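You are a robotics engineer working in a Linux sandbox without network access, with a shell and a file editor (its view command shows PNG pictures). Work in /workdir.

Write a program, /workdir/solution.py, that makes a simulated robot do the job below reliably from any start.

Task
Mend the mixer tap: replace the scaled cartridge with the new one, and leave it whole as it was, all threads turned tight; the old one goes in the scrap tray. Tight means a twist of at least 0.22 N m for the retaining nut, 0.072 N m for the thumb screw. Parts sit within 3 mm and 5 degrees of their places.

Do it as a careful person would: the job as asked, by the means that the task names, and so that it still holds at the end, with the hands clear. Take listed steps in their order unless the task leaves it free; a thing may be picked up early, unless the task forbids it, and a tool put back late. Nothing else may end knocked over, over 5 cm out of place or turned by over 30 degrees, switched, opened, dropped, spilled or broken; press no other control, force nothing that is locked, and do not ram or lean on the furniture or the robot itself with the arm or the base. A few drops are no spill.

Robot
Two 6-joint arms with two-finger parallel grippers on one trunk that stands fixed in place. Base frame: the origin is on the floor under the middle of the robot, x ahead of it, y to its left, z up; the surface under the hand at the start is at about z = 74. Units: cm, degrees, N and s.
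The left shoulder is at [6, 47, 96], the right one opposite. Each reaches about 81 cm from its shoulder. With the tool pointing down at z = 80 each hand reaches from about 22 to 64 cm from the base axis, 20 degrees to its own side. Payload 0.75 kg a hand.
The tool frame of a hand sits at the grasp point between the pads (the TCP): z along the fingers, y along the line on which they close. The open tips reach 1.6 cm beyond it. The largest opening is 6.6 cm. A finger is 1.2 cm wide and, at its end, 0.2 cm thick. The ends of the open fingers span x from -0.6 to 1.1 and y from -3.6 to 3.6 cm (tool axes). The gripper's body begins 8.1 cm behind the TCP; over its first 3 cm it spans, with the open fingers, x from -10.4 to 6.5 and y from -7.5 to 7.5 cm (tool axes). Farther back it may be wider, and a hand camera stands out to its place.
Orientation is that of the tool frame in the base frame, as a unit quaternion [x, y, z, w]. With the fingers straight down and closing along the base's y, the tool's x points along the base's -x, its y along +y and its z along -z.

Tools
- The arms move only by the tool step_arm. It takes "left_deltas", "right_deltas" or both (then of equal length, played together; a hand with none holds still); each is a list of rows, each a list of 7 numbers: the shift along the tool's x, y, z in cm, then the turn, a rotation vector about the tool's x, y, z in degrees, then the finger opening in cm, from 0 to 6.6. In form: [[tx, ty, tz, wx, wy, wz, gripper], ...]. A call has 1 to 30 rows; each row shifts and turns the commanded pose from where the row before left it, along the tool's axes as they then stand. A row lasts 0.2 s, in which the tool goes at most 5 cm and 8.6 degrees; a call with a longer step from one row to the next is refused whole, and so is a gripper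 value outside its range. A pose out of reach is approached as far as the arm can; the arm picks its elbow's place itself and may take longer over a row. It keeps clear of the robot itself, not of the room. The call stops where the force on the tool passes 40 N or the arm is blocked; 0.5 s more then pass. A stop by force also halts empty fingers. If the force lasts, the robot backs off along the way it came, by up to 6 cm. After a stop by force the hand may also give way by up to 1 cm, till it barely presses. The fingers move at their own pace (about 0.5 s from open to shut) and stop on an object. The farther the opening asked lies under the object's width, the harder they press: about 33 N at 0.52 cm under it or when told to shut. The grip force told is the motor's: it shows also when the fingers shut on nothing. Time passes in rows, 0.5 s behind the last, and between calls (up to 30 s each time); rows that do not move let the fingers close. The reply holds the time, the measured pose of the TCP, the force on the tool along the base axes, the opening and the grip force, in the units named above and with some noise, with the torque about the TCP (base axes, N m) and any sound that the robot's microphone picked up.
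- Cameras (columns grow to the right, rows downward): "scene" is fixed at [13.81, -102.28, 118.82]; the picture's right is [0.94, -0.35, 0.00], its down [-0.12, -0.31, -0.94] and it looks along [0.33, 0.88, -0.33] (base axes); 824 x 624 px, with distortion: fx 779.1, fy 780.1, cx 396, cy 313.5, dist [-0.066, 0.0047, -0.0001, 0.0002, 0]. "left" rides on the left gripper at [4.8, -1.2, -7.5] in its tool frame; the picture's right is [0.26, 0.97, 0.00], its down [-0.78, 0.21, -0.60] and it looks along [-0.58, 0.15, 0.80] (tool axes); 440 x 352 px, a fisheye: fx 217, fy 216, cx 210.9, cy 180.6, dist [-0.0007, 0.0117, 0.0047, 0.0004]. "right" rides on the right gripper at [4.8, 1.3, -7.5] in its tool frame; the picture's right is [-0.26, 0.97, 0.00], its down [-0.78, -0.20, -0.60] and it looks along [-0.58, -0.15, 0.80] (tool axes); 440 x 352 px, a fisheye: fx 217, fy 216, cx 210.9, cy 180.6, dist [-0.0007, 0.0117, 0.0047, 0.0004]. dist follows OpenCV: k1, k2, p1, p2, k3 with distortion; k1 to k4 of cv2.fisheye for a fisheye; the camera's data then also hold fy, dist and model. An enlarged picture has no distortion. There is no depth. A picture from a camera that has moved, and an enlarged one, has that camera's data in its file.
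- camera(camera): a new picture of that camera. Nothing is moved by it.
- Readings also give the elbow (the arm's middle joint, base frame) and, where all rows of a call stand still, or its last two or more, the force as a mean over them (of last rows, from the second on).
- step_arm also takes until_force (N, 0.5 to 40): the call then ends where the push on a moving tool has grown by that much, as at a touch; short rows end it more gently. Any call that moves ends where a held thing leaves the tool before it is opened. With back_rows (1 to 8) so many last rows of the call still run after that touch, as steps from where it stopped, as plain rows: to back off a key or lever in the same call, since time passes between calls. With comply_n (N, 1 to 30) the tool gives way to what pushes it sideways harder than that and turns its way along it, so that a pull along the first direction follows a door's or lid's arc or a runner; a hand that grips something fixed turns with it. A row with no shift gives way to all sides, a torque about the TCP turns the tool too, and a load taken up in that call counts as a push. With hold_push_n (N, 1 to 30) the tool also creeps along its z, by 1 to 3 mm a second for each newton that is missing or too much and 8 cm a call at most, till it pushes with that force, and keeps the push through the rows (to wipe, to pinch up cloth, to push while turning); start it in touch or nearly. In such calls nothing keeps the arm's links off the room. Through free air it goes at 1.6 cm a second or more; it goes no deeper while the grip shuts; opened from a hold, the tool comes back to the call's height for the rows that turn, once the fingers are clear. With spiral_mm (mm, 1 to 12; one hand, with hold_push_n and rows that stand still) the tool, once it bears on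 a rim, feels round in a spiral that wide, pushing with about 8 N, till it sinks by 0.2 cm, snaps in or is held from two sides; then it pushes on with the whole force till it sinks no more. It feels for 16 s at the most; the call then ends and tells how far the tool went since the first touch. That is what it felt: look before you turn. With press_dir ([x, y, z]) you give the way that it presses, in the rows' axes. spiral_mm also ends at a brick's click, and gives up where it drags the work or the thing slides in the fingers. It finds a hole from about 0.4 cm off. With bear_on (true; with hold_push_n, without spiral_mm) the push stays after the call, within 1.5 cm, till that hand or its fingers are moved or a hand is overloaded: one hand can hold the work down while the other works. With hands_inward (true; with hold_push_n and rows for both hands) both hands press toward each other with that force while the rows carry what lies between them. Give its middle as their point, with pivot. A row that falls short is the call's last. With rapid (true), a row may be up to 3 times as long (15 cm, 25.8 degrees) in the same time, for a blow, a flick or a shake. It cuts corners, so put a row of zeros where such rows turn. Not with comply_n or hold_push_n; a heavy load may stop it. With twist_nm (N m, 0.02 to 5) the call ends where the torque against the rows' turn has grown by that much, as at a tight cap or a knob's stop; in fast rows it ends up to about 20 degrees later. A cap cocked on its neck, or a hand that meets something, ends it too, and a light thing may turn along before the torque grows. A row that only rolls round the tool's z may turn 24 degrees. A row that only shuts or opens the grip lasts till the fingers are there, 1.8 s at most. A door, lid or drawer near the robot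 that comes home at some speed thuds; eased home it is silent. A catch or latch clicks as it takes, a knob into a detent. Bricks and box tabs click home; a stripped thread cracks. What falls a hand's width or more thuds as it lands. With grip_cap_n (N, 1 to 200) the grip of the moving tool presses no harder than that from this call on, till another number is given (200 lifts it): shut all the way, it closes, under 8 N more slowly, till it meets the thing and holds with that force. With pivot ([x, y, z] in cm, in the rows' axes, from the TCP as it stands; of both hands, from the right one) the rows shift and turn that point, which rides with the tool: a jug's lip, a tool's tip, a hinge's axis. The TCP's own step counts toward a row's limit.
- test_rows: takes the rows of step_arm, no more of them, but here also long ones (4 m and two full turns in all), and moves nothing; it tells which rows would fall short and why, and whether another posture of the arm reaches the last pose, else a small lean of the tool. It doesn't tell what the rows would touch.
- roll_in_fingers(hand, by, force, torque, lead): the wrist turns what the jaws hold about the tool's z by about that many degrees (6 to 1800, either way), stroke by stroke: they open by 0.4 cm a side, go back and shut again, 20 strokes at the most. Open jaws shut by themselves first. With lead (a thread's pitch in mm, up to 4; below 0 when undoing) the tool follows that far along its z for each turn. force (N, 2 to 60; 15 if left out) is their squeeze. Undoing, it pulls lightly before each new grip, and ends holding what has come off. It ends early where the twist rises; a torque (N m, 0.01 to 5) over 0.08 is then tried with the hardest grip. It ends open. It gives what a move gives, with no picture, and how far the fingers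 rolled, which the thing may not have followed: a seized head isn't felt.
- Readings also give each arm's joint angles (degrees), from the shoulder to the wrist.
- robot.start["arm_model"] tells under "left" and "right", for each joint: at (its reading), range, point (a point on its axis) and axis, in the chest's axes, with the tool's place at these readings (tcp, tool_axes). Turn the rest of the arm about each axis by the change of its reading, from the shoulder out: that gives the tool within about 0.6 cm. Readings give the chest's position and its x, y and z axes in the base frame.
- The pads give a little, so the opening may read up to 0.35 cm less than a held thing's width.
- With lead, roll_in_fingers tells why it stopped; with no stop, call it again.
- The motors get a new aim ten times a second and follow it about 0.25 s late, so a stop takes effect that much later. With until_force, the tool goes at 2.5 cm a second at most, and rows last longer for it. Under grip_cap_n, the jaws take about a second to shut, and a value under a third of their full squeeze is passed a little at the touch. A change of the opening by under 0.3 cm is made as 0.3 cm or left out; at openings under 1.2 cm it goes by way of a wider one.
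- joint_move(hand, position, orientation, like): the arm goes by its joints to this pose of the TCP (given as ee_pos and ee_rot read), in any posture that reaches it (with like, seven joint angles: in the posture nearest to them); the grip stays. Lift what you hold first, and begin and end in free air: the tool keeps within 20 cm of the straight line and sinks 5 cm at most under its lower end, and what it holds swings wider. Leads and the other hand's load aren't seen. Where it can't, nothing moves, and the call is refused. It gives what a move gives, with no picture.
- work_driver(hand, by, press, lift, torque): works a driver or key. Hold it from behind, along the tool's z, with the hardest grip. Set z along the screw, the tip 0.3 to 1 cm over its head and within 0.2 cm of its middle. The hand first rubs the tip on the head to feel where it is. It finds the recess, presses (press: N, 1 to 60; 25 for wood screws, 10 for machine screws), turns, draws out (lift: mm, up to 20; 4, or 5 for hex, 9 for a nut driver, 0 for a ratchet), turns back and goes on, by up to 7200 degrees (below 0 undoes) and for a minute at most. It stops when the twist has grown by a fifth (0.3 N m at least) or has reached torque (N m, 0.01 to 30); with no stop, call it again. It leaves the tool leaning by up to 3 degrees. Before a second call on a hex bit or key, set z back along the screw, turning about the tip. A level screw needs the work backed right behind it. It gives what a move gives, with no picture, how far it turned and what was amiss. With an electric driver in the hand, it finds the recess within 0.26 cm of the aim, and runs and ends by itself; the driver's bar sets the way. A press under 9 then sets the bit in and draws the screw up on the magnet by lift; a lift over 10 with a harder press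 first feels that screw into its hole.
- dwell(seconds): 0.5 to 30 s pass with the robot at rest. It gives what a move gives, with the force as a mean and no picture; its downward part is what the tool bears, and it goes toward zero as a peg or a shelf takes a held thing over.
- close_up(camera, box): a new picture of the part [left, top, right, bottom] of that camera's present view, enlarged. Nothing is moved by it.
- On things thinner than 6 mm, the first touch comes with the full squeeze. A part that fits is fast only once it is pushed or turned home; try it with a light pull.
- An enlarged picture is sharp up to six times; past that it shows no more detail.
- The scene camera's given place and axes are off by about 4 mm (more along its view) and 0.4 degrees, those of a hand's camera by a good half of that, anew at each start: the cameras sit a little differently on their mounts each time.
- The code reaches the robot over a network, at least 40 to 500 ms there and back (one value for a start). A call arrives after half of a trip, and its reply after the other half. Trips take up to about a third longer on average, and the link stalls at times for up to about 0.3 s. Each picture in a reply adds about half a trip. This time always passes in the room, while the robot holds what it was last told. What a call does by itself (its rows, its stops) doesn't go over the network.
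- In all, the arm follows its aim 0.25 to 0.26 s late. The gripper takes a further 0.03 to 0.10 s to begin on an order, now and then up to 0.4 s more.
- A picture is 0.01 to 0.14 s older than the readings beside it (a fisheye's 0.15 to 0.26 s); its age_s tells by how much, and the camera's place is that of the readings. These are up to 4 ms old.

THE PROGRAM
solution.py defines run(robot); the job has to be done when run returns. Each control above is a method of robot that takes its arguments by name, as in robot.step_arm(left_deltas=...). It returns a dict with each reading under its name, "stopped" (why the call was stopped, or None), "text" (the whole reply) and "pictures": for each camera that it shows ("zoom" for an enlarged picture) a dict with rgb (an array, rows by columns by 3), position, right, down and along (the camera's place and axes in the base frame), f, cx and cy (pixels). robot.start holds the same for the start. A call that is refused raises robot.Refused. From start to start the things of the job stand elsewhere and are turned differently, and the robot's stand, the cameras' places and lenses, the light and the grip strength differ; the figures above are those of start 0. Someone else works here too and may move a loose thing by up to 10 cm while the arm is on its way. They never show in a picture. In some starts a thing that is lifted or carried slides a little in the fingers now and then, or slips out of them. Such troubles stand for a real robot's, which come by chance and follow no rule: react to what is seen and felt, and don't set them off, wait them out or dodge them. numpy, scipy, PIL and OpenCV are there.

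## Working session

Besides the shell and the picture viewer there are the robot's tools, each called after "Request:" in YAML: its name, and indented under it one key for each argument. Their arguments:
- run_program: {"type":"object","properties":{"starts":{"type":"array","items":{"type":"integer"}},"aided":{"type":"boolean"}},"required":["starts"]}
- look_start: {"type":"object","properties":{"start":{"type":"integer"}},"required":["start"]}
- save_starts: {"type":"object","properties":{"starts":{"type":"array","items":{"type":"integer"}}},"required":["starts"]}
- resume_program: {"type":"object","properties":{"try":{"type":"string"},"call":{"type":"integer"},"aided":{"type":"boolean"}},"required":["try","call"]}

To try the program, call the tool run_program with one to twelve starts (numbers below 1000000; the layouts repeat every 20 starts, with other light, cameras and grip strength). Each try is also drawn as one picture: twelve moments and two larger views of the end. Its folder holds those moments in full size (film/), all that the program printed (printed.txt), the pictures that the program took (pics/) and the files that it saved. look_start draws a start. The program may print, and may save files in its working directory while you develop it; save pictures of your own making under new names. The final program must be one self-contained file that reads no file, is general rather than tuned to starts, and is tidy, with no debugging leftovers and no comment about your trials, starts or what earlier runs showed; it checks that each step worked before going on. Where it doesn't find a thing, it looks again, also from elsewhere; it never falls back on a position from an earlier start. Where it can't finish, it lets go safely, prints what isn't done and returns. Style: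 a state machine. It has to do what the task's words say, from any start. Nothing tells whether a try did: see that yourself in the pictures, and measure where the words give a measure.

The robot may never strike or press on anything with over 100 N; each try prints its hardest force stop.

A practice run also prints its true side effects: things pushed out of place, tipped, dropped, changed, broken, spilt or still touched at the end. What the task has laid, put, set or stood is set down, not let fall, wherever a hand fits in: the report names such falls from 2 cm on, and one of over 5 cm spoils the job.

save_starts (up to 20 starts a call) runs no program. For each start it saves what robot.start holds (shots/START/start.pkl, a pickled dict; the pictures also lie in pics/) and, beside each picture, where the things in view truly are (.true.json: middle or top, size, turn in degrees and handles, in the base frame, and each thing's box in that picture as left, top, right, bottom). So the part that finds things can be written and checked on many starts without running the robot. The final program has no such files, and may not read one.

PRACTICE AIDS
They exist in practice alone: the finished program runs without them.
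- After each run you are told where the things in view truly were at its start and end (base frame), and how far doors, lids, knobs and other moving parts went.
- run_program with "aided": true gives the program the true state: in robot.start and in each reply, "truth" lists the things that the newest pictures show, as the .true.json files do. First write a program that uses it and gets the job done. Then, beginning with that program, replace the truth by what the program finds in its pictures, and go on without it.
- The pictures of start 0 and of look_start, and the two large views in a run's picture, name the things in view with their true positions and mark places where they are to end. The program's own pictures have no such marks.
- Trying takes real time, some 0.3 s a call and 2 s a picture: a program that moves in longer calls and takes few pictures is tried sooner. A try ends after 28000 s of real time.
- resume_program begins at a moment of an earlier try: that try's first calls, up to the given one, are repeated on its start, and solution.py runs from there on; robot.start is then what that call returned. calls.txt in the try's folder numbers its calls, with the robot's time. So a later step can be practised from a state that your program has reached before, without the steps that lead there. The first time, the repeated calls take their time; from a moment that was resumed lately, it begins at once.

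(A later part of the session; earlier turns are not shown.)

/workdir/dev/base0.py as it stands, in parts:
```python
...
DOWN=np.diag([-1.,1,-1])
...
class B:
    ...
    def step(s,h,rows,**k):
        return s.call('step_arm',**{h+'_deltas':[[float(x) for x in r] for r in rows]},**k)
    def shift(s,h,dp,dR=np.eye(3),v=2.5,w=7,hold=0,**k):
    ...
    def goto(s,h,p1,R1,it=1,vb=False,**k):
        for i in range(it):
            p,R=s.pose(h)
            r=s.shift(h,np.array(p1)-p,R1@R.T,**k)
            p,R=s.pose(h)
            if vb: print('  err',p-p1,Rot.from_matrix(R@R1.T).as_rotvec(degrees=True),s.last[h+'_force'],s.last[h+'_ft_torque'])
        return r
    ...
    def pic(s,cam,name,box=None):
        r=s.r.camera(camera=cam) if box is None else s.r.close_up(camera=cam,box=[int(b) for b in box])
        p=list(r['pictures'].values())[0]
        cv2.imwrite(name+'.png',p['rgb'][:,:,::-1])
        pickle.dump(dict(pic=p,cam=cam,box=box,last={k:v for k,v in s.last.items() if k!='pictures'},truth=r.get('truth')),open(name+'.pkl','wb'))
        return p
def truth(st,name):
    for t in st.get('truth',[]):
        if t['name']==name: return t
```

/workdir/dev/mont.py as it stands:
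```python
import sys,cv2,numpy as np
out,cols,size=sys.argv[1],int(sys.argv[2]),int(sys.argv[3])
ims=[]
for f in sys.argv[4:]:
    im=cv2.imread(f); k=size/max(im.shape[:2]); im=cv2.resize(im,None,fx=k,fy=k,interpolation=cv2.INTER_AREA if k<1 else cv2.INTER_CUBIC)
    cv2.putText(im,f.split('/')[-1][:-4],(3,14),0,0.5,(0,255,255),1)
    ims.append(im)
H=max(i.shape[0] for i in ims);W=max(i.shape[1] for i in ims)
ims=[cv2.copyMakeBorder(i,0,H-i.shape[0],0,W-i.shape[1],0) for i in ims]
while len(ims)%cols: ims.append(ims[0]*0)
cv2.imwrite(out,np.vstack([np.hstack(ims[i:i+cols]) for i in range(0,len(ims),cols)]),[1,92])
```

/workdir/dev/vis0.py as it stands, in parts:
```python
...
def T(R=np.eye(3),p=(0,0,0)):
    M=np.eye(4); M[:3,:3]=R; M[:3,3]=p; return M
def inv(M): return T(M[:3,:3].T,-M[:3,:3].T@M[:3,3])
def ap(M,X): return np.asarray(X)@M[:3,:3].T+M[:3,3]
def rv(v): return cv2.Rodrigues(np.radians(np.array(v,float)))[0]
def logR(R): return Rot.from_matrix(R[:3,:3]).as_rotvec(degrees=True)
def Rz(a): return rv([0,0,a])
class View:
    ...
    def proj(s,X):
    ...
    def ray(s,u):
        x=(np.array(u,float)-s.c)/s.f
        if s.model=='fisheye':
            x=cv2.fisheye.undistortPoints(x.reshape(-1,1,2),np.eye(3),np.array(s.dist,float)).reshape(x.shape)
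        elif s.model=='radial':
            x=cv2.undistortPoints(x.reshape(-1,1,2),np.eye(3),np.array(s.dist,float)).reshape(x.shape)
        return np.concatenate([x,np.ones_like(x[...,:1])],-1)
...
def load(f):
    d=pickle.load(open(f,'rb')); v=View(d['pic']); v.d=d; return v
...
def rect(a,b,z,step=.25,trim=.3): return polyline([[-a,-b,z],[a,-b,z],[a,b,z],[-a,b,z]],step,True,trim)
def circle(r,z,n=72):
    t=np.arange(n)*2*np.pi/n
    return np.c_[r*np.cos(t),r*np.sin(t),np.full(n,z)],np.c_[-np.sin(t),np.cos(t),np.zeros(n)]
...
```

View /tmp/m.jpg

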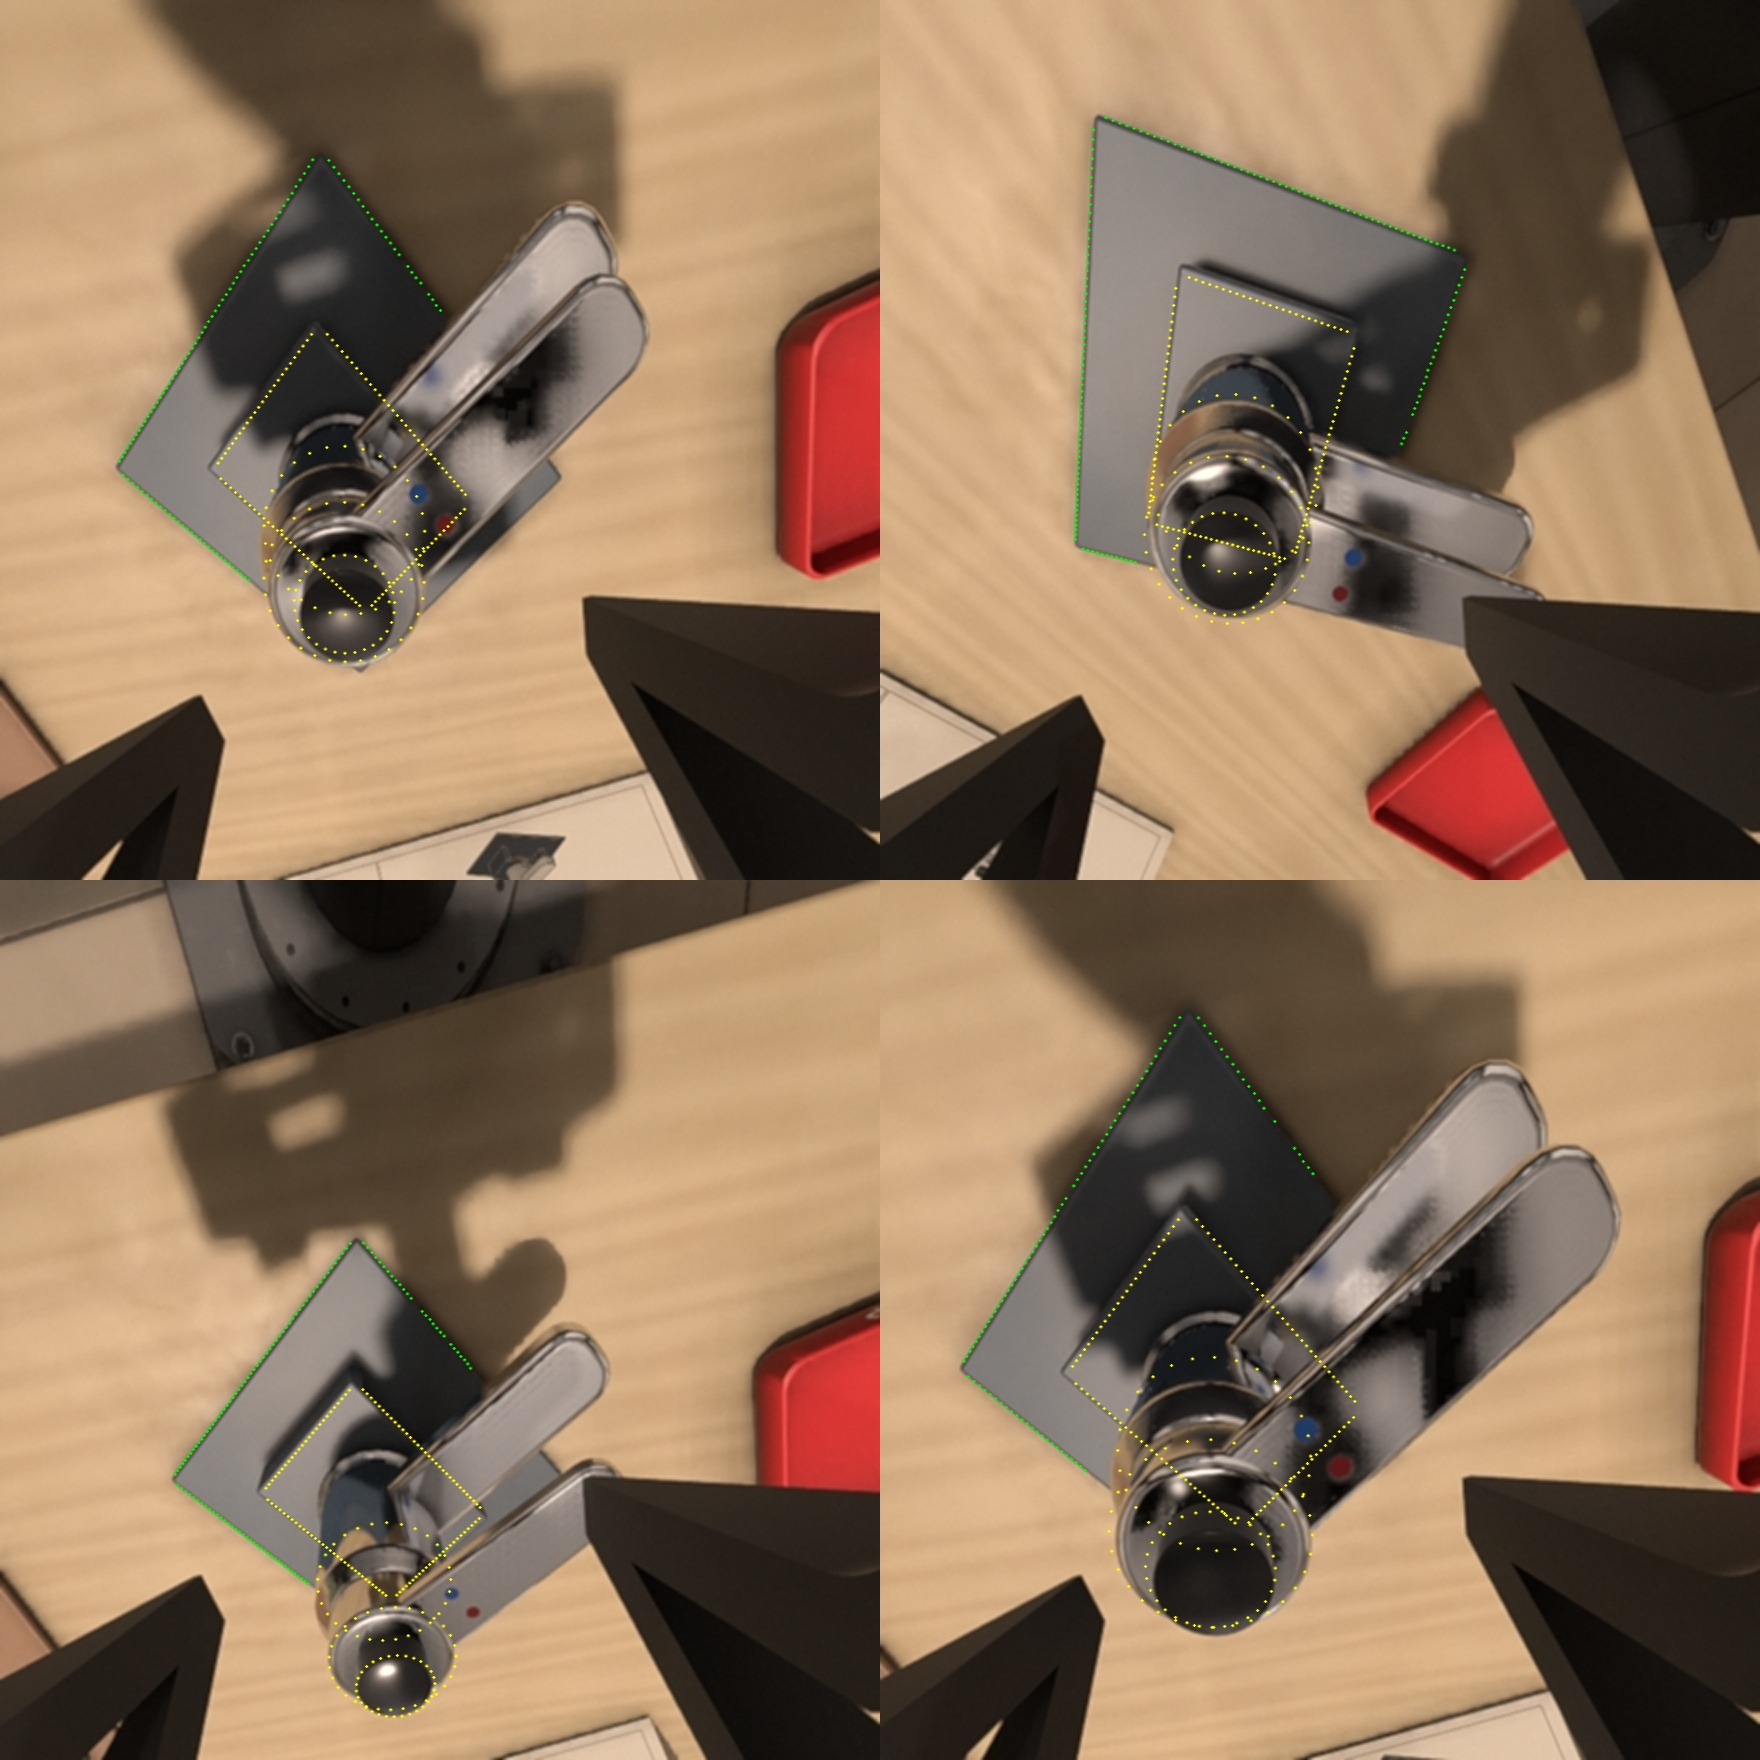

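```bash
cd /workdir; python3 - <<'E'
import pickle
for s in range(20):
    d=pickle.load(open(f'shots/{s}/start.pkl','rb')); p=d['pictures']['right']
    print(s,d['chest position'],d['chest axes'][0],d['arm_model']['right']['point'][1],p['f'],p['fy'],p['cx'],p['cy'],p['dist'],p['rgb'].shape,d['pictures']['scene']['rgb'].shape,d['pictures']['scene']['f'])
E
cat > dev/kin0.py <<'E'
class Kin:
    def __init__(s,start,h):
        m=start['arm_model'][h]; k=[0,1,3,4,5,6]
        s.q0=np.array(m['at'])[k]; s.pt=np.array(m['point'])[k]+start['chest position']; s.ax=np.array(m['axis'])[k]
        s.ax/=np.linalg.norm(s.ax,axis=1,keepdims=True)
        s.M=T(Rot.from_matrix(np.array(m['tool_axes']).T).as_matrix(),np.array(m['tcp'])+start['chest position'])
    def fk(s,q,jac=False):
        M=np.eye(4); A=[];P=[]
        for a,p,d in zip(s.ax,s.pt,q-s.q0):
            A.append(M[:3,:3]@a);P.append(ap(M,p))
            R=rv(a*d); M=M@T(R,p-R@p)
        M=M@s.M
        if jac:
            A=np.array(A); return M,np.vstack([np.radians(np.cross(A,M[:3,3]-np.array(P))).T,A.T])
        return M
    def ik(s,M,q):
        q=np.array(q,float)
        for _ in range(30):
            F,J=s.fk(q,True); e=np.r_[M[:3,3]-F[:3,3],logR(M@inv(F))]
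            dq=np.linalg.solve(J.T@J+1e-6*np.eye(6),J.T@e); q+=dq/max(1,np.abs(dq).max()/15)
            if np.abs(dq).max()<1e-5: break
        return q
def readT(last,h): return T(Rot.from_quat(last[h+'_ee_rot']).as_matrix(),last[h+'_ee_pos'])
def readq(last,h): return np.array(last[h+'_joint angles'])[[0,1,3,4,5,6]]
def box_for(v,X):
    x=X[:,:2]/X[:,2:]; want=np.r_[x.min(0),x.max(0)]; c=(want[:2]+want[2:])/2; hw=(want[2:]-want[:2]).max()/2; want=np.r_[c-hw,c+hw]
    aim=want.copy(); h,w=v.im.shape[:2]
    for _ in range(12):
        e=v.proj(np.array([[aim[0],c[1],1],[c[0],aim[1],1],[aim[2],c[1],1],[c[0],aim[3],1]]))
        b=np.clip([e[0,0],e[1,1],e[2,0],e[3,1]],0,[w,h,w,h])
        y=v.ray(b[[[0,1],[2,1],[2,3],[0,3]]])[:,:2]
        aim+=0.6*(want-np.r_[y.min(0),y.max(0)])
    return b
E
cat dev/vis0.py dev/kin0.py dev/base0.py > solution.py; cat >> solution.py <<'E'
def run(robot):
    b=B(robot); h='right'; K=Kin(robot.start,h); pickle.dump(robot.start,open('start.pkl','wb'))
    tc=truth(robot.start,'screw cover'); ax=np.array(tc['centre']); W=T(Rz(tc['yaw']),[ax[0],ax[1],74])
    v0=View(robot.start['pictures'][h]); mount=inv(readT(robot.start,h))@v0.T
    E=rv([3.6,-1.6,3.7])
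    def true(M): return T(E@M[:3,:3],M[:3,3]+[-.4,.9,0])
    def shot(n):
        M=inv(true(readT(b.last,h))@mount)@W
        X=np.vstack([rect(8.5,8,0)[0],circle(3,18)[0],[[0,-6,18]]])
        b.pic(h,n,box_for(v0,ap(M,X)))
    b.goto('left',[28,30,106],DOWN)
    P=np.array([ax[0]+.4,ax[1]-.9,100.])
    b.goto(h,P,Rz(90)@DOWN,it=2)
    q=K.ik(readT(b.last,h),readq(b.last,h)); qc=q.copy(); log=[]
    def jrows(qs):
        nonlocal qc
        rows=[]
        for q1 in qs:
            D=inv(K.fk(qc))@K.fk(q1); rows.append([*D[:3,3],*logR(D),6.6]); qc=np.array(q1)
        b.step(h,rows); log.append((qc.copy(),{k:v for k,v in b.last.items() if k!='pictures'}))
    sg=np.array([1,1,-1,1,1,1.])
    seq=np.r_[np.arange(1,8),np.arange(6,-9,-1),np.arange(-7,9),np.arange(7,-1,-1)]*0.15
    for i,a in enumerate(seq):
        jrows([q+sg*a])
        if i%2==0: shot(f'j{i:02d}')
    rng=np.random.default_rng(0)
    for rep in (1,2):
      for trial in range(6):
        qt=q+rng.uniform(-1,1,6)*2
        amps=np.linspace(1.0,0.1,10 if rep==2 else 20)
        jrows([qt,qt]+[qt+sg*a*(-1)**i for i,a in enumerate(amps) for _ in range(rep)]+[qt])
    pickle.dump(log,open('log.pkl','wb'))
    for i in range(30):
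        yaw=rng.uniform(-60,150); d=rng.uniform(-1,1,3)*[8,8,4]+[-2,-2,2]
        tilt=rv([d[1]*-1.5+rng.normal()*4,d[0]*1.5+rng.normal()*4,0])
        b.goto(h,P+d,tilt@Rz(yaw)@DOWN); b.shift(h,[0,0,0]); shot(f'r{i:02d}')
    b.goto(h,[36,-30,100],DOWN)
    for w in (6.6,5,3.5,2,1.2,0):
        b.g[h]=w; b.shift(h,[0,0,0],hold=4); b.pic(h,f'f{w}',[130,90,310,230]); b.pic(h,f'g{w}')
E
```

```text
0 [-0.0, -0.01, 96.0] [1.0, 0.0004, 0.0] [6.0, -47.0, 0.0] 217.0 216.0 210.9 180.6 [-0.0007  0.0117  0.0047  0.0004] (352, 440, 3) (624, 824, 3) 779.1
1 [0.01, -0.0, 95.98] [1.0, 0.0, 0.0] [6.0, -47.0, 0.0] 217.0 216.0 210.9 180.6 [-0.0007  0.0117  0.0047  0.0004] (352, 440, 3) (624, 824, 3) 684.9
2 [0.0, 0.01, 95.98] [1.0, 0.0, 0.0] [6.0, -47.0, 0.0] 217.0 216.0 210.9 180.6 [-0.0007  0.0117  0.0047  0.0004] (352, 440, 3) (624, 824, 3) 729.0
3 [0.01, -0.02, 96.0] [1.0, 0.0, 0.0] [6.0, -47.0, 0.0] 217.0 216.0 210.9 180.6 [-0.0007  0.0117  0.0047  0.0004] (352, 440, 3) (624, 824, 3) 802.9
4 [-0.0, 0.02, 96.0] [1.0, 0.0, 0.0] [6.0, -47.0, 0.0] 217.0 216.0 210.9 180.6 [-0.0007  0.0117  0.0047  0.0004] (352, 440, 3) (624, 824, 3) 654.3
5 [0.01, -0.0, 96.01] [1.0, 0.0, 0.0] [6.0, -47.0, 0.0] 217.0 216.0 210.9 180.6 [-0.0007  0.0117  0.0047  0.0004] (352, 440, 3) (624, 824, 3) 722.4
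6 [-0.01, 0.0, 95.99] [1.0, 0.0, 0.0] [6.0, -47.0, 0.0] 217.0 216.0 210.9 180.6 [-0.0007  0.0117  0.0047  0.0004] (352, 440, 3) (624, 824, 3) 795.5
7 [0.01, 0.01, 96.01] [1.0, 0.0, 0.0] [6.0, -47.0, 0.0] 217.0 216.0 210.9 180.6 [-0.0007  0.0117  0.0047  0.0004] (352, 440, 3) (624, 824, 3) 689.4
8 [0.02, -0.0, 96.02] [1.0, 0.0, 0.0] [6.0, -47.0, 0.0] 217.0 216.0 210.9 180.6 [-0.0007  0.0117  0.0047  0.0004] (352, 440, 3) (624, 824, 3) 737.6
9 [-0.01, 0.01, 95.99] [1.0, 0.0, 0.0] [6.0, -47.0, 0.0] 217.0 216.0 210.9 180.6 [-0.0007  0.0117  0.0047  0.0004] (352, 440, 3) (624, 824, 3) 758.6
10 [-0.01, 0.01, 95.98] [1.0, 0.0, 0.0] [6.0, -47.0, 0.0] 217.0 216.0 210.9 180.6 [-0.0007  0.0117  0.0047  0.0004] (352, 440, 3) (624, 824, 3) 745.8
11 [-0.0, 0.0, 95.98] [1.0, 0.0, 0.0] [6.0, -47.0, 0.0] 217.0 216.0 210.9 180.6 [-0.0007  0.0117  0.0047  0.0004] (352, 440, 3) (624, 824, 3) 735.0
12 [-0.0, -0.0, 95.99] [1.0, 0.0, 0.0] [6.0, -47.0, 0.0] 217.0 216.0 210.9 180.6 [-0.0007  0.0117  0.0047  0.0004] (352, 440, 3) (624, 824, 3) 802.9
13 [0.01, -0.01, 96.02] [1.0, 0.0, 0.0] [6.0, -47.0, 0.0] 217.0 216.0 210.9 180.6 [-0.0007  0.0117  0.0047  0.0004] (352, 440, 3) (624, 824, 3) 802.9
14 [0.01, 0.01, 96.01] [1.0, 0.0, 0.0] [6.0, -47.0, 0.0] 217.0 216.0 210.9 180.6 [-0.0007  0.0117  0.0047  0.0004] (352, 440, 3) (624, 824, 3) 802.9
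15 [0.0, -0.02, 96.01] [1.0, 0.0004, 0.0] [6.0, -47.0, 0.0] 217.0 216.0 210.9 180.6 [-0.0007  0.0117  0.0047  0.0004] (352, 440, 3) (624, 824, 3) 788.2
16 [0.01, 0.0, 95.99] [1.0, 0.0, 0.0] [6.0, -47.0, 0.0] 217.0 216.0 210.9 180.6 [-0.0007  0.0117  0.0047  0.0004] (352, 440, 3) (624, 824, 3) 765.2
17 [0.0, -0.0, 95.99] [1.0, 0.0, 0.0] [6.0, -47.0, 0.0] 217.0 216.0 210.9 180.6 [-0.0007  0.0117  0.0047  0.0004] (352, 440, 3) (624, 824, 3) 748.9
18 [0.0, 0.01, 96.0] [1.0, 0.0, 0.0] [6.0, -47.0, 0.0] 217.0 216.0 210.9 180.6 [-0.0007  0.0117  0.0047  0.0004] (352, 440, 3) (624, 824, 3) 594.4
19 [0.01, -0.0, 96.0] [1.0, 0.0, 0.0] [6.0, -47.0, 0.0] 217.0 216.0 210.9 180.6 [-0.0007  0.0117  0.0047  0.0004] (352, 440, 3) (624, 824, 3) 766.5
```

Request:
run_program:
  starts: [0]
  aided: true

```text
start 0: the program ran to its end; ended at 295 s after 193 calls; force stops 0; side effects: none; picture: runs/004_start0/film.png
truly, at the start (base frame, cm): mixer body middle [39.0, -11.0, 80.7], turned -146.0 degrees; new cartridge middle [55.6, -55.8, 77.7], turned -88.0 degrees; mixer lever middle [38.2, -9.8, 90.7], turned -146.0 degrees; dome shroud middle [40.1, -12.6, 87.8], turned -146.0 degrees; screw cover middle [40.1, -12.6, 92.2], turned -146.0 degrees; scrap top [42.9, 16.4, 74.4], turned -79.0 degrees; scrap tray middle [42.9, 16.4, 75.5], turned -79.0 degrees; brown parts tray middle [47.2, -48.1, 74.8], turned -88.0 degrees
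truly, at the end (base frame, cm): mixer body middle [39.0, -11.0, 80.7], turned -146.0 degrees; new cartridge middle [55.6, -55.8, 77.7], turned -88.0 degrees; mixer lever middle [38.2, -9.8, 90.7], turned -146.0 degrees; dome shroud middle [40.1, -12.6, 87.8], turned -146.0 degrees; screw cover middle [40.1, -12.6, 92.2], turned -146.0 degrees; scrap top [42.9, 16.4, 74.4], turned -79.0 degrees; brown parts tray middle [47.2, -48.1, 74.8], turned -88.0 degrees; scrap tray middle [42.9, 16.4, 75.5], turned -79.0 degrees
```

```bash
cd /workdir; d=$(ls -d runs/* | tail -1); cat $d/printed.txt; cat dev/vis0.py dev/kin0.py > dev/lib0.py; cat > /tmp/b.py <<E
import sys; sys.path.insert(0,'dev')
from lib0 import *
np.set_printoptions(precision=2)
st=pickle.load(open('$d/start.pkl','rb')); K=Kin(st,'right')
for qc,l in pickle.load(open('$d/log.pkl','rb')):
    q=K.ik(readT(l,'right'),readq(l,'right')); F,J=K.fk(q,True)
    tau=np.degrees(J[:3]).T@np.array(l['right_force'])/100+J[3:].T@np.array(l['right_ft_torque'])
    print(l['time_s'],qc-q,tau,np.abs(q-readq(l,'right')).max().round(2))
E
python3 /tmp/b.py; python3 dev/mont.py /tmp/m.jpg 4 440 $d/f[0-9]*.png $d/g0.png $d/g3.5.png $d/r0[0-7].png
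```

```text
8.1 [-0.03  0.01  0.08  0.15  0.06  0.05] [-0.01  0.68  2.53  0.04  1.81 -0.01] 0.12
9.4 [-0.03  0.16 -0.11  0.18  0.36  0.05] [ 0.15  0.68  2.44  0.08  1.63 -0.02] 0.09
10.4 [0.01 0.02 0.03 0.22 0.28 0.1 ] [-0.28  0.83  2.22 -0.21  1.4  -0.01] 0.15
11.8 [-0.06  0.17 -0.18  0.37  0.49  0.03] [-0.11  0.22  1.77 -0.1   1.39 -0.  ] 0.1
12.8 [-0.07 -0.08  0.07  0.52  0.19  0.01] [-0.21  0.88  2.68 -0.19  1.74 -0.02] 0.11
14.2 [-0.08 -0.19  0.31  0.44 -0.03  0.01] [0.3  0.63 2.39 0.04 1.67 0.  ] 0.18
15.3 [ 0.03 -0.1   0.25  0.36  0.1   0.12] [-0.2   0.85  2.84 -0.16  1.91 -0.  ] 0.07
16.7 [-0.2  -0.37  0.71  0.21 -0.25 -0.11] [-0.02  0.77  2.57 -0.08  1.74  0.03] 0.12
17.6 [-0.35 -0.52  0.86  0.06 -0.4  -0.26] [0.27 0.   0.47 0.21 0.46 0.05] 0.12
19.1 [-0.31 -0.76  0.78  0.14  0.12 -0.38] [-0.03 -0.41 -1.1   0.07 -0.75  0.02] 0.08
20.1 [-0.26 -0.93  1.   -0.01 -0.31 -0.33] [-0.39  0.34  0.76 -0.11  0.36  0.01] 0.12
21.4 [-0.42 -0.97  0.79  0.07  0.14 -0.41] [ 0.48 -0.86 -2.13  0.29 -1.29  0.  ] 0.11
22.4 [-0.28 -1.15  1.03 -0.08 -0.07 -0.2 ] [ 0.11 -0.21 -1.35  0.08 -1.07  0.01] 0.05
23.8 [-0.28 -1.28  0.62 -0.11  0.08 -0.2 ] [-0.4  -0.39 -2.5  -0.12 -1.85 -0.03] 0.06
24.9 [-0.16 -1.43  0.8  -0.25 -0.09 -0.08] [ 0.36  0.22 -1.61  0.24 -1.47 -0.  ] 0.08
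26.5 [-0.27 -1.45  0.4   0.17  0.19 -0.21] [ 0.28 -0.15 -2.52  0.1  -2.    0.02] 0.11
27.5 [-0.16 -1.62  0.64  0.02 -0.03 -0.1 ] [-0.    0.01 -2.35 -0.02 -1.98  0.05] 0.16
28.9 [-0.25 -1.78  0.83 -0.13 -0.21 -0.18] [ 0.01  0.59 -0.83  0.01 -1.1   0.02] 0.2
29.9 [-0.37 -1.66  0.75  0.17 -0.05 -0.33] [ 0.02  0.04 -2.43  0.04 -2.   -0.01] 0.08
31.2 [-0.31 -1.77  0.91  0.02 -0.25 -0.35] [ 0.4   0.12 -1.8   0.2  -1.68  0.  ] 0.07
32.2 [-0.31 -1.79  1.07  0.1  -0.4  -0.26] [ 0.37  0.32 -2.01  0.25 -1.84  0.04] 0.02
33.6 [-0.35 -1.86  1.16 -0.06 -0.35 -0.39] [ 0.11  0.26 -1.97  0.06 -1.84 -0.01] 0.13
34.6 [-0.23 -1.47  0.77  0.09 -0.19 -0.28] [ 0.43 -0.4  -2.92  0.23 -2.16  0.02] 0.13
35.9 [-0.12 -1.23  0.49  0.12  0.1  -0.24] [-0.01 -0.29 -2.34 -0.06 -1.76  0.01] 0.17
36.9 [ 0.03 -1.08  0.36  0.27  0.23 -0.09] [-0.32 -0.3  -1.98 -0.22 -1.45 -0.02] 0.15
38.3 [ 0.02 -0.93  0.3   0.43  0.17 -0.1 ] [-0.69  0.79  0.16 -0.36 -0.37 -0.01] 0.1
39.3 [-0.06 -0.78  0.17  0.58  0.19 -0.09] [ 0.01  1.03  1.11 -0.05  0.34 -0.01] 0.06
40.7 [ 0.1  -0.67  0.34  0.16 -0.19  0.  ] [-0.04  0.83  1.63 -0.11  0.9  -0.02] 0.11
41.7 [ 0.08 -0.49  0.25  0.31 -0.02  0.15] [ 0.23  1.29  1.88  0.03  0.82 -0.04] 0.03
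43.1 [-0.02 -0.37  0.24  0.46  0.03  0.05] [ 0.2   1.3   2.22  0.03  1.16 -0.02] 0.11
44.1 [ 0.07 -0.29  0.19  0.27  0.13  0.15] [-0.42  0.57  1.85 -0.22  1.26  0.  ] 0.15
45.5 [ 0.07 -0.04 -0.06  0.3   0.4   0.31] [-0.45  0.86  1.54 -0.29  0.91 -0.05] 0.11
46.4 [ 0.08 -0.1   0.25  0.22  0.07  0.33] [-0.35  0.92  2.62 -0.2   1.66 -0.02] 0.11
47.8 [-0.02  0.02  0.16  0.37  0.19  0.22] [-0.08  0.47  2.04 -0.15  1.42 -0.03] 0.15
48.9 [ 0.05  0.14 -0.16  0.29  0.53  0.3 ] [-0.08  0.86  2.52 -0.09  1.68 -0.02] 0.06
50.2 [ 0.01 -0.02  0.1   0.33  0.36  0.26] [-0.09  0.96  2.75 -0.1   1.76  0.01] 0.17
51.2 [ 0.07  0.06 -0.01  0.25  0.41  0.33] [ 0.04  1.12  3.   -0.11  1.89 -0.03] 0.07
52.6 [-0.07 -0.29  0.58  0.4  -0.23  0.18] [-0.08  1.18  2.96 -0.14  1.86  0.01] 0.08
53.6 [-0.21 -0.44  0.74  0.25  0.07  0.05] [-0.26 -0.81 -1.56 -0.18 -0.84 -0.01] 0.12
55.0 [-0.36 -0.59  0.87  0.1  -0.07 -0.1 ] [-0.48  0.19  0.47 -0.25  0.28 -0.02] 0.1
55.9 [-0.35 -0.79  1.1  -0.05 -0.25 -0.26] [-0.28 -0.77 -0.18 -0.07  0.29 -0.02] 0.13
57.4 [-0.4  -0.83  0.94  0.14 -0.08 -0.15] [ 0.16 -0.71 -1.71  0.19 -1.01  0.03] 0.09
58.3 [-0.22 -1.    1.16 -0.   -0.28 -0.13] [ 0.18 -0.34 -1.01  0.13 -0.72 -0.01] 0.03
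59.7 [-0.27 -1.07  0.67  0.08  0.24 -0.02] [ 0.2  -0.85 -2.54  0.15 -1.65  0.02] 0.11
60.7 [-0.26 -1.27  0.85 -0.07 -0.01 -0.17] [ 0.06  0.12 -1.45  0.1  -1.36 -0.01] 0.07
62.1 [-0.33 -1.37  0.96 -0.11 -0.17 -0.25] [ 0.1   0.16 -1.52  0.15 -1.4  -0.  ] 0.08
67.5 [-0.11 -1.28  0.48 -0.1   0.2   0.27] [ 0.65  0.87 -0.46  0.32 -0.9   0.  ] 0.11
72.9 [-0.05 -0.68  0.37  0.1   0.09  0.01] [ 0.03  0.33  0.62 -0.06  0.26  0.01] 0.1
78.2 [-0.14 -1.2   0.74  0.08 -0.17  0.13] [ 0.27  0.44 -0.58  0.07 -0.72  0.03] 0.16
83.6 [-0.14 -0.62  0.48  0.07  0.15  0.04] [ 0.37 -0.45 -1.29  0.19 -0.86 -0.01] 0.05
89.0 [-0.19 -0.49  0.31  0.22  0.26  0.08] [ 0.19 -0.33 -0.88  0.12 -0.51  0.03] 0.12
94.4 [-0.09 -0.65  0.26  0.17  0.41  0.1 ] [ 0.08 -0.12 -0.52  0.03 -0.37  0.05] 0.07
99.8 [-0.15 -0.51  0.24  0.09  0.2  -0.03] [-0.12 -0.21 -0.79 -0.12 -0.6   0.05] 0.06
105.2 [-0.1  -0.47  0.37  0.05  0.09 -0.03] [ 0.11  0.16  0.81  0.05  0.5  -0.  ] 0.08
110.6 [-0.12 -0.68  0.13  0.08  0.46  0.22] [ 0.13  0.48 -0.36  0.   -0.57  0.  ] 0.08
116.0 [-0.11 -0.93  0.47  0.19 -0.19 -0.01] [0.4  0.49 0.66 0.12 0.21 0.03] 0.15
121.3 [-0.16 -0.69  0.23  0.16  0.47 -0.14] [-0.13 -0.13 -1.04 -0.13 -0.86  0.05] 0.06
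126.7 [-0.13 -0.7   0.05  0.17  0.36  0.2 ] [-0.33 -0.02 -1.02 -0.1  -0.83 -0.09] 0.16
```

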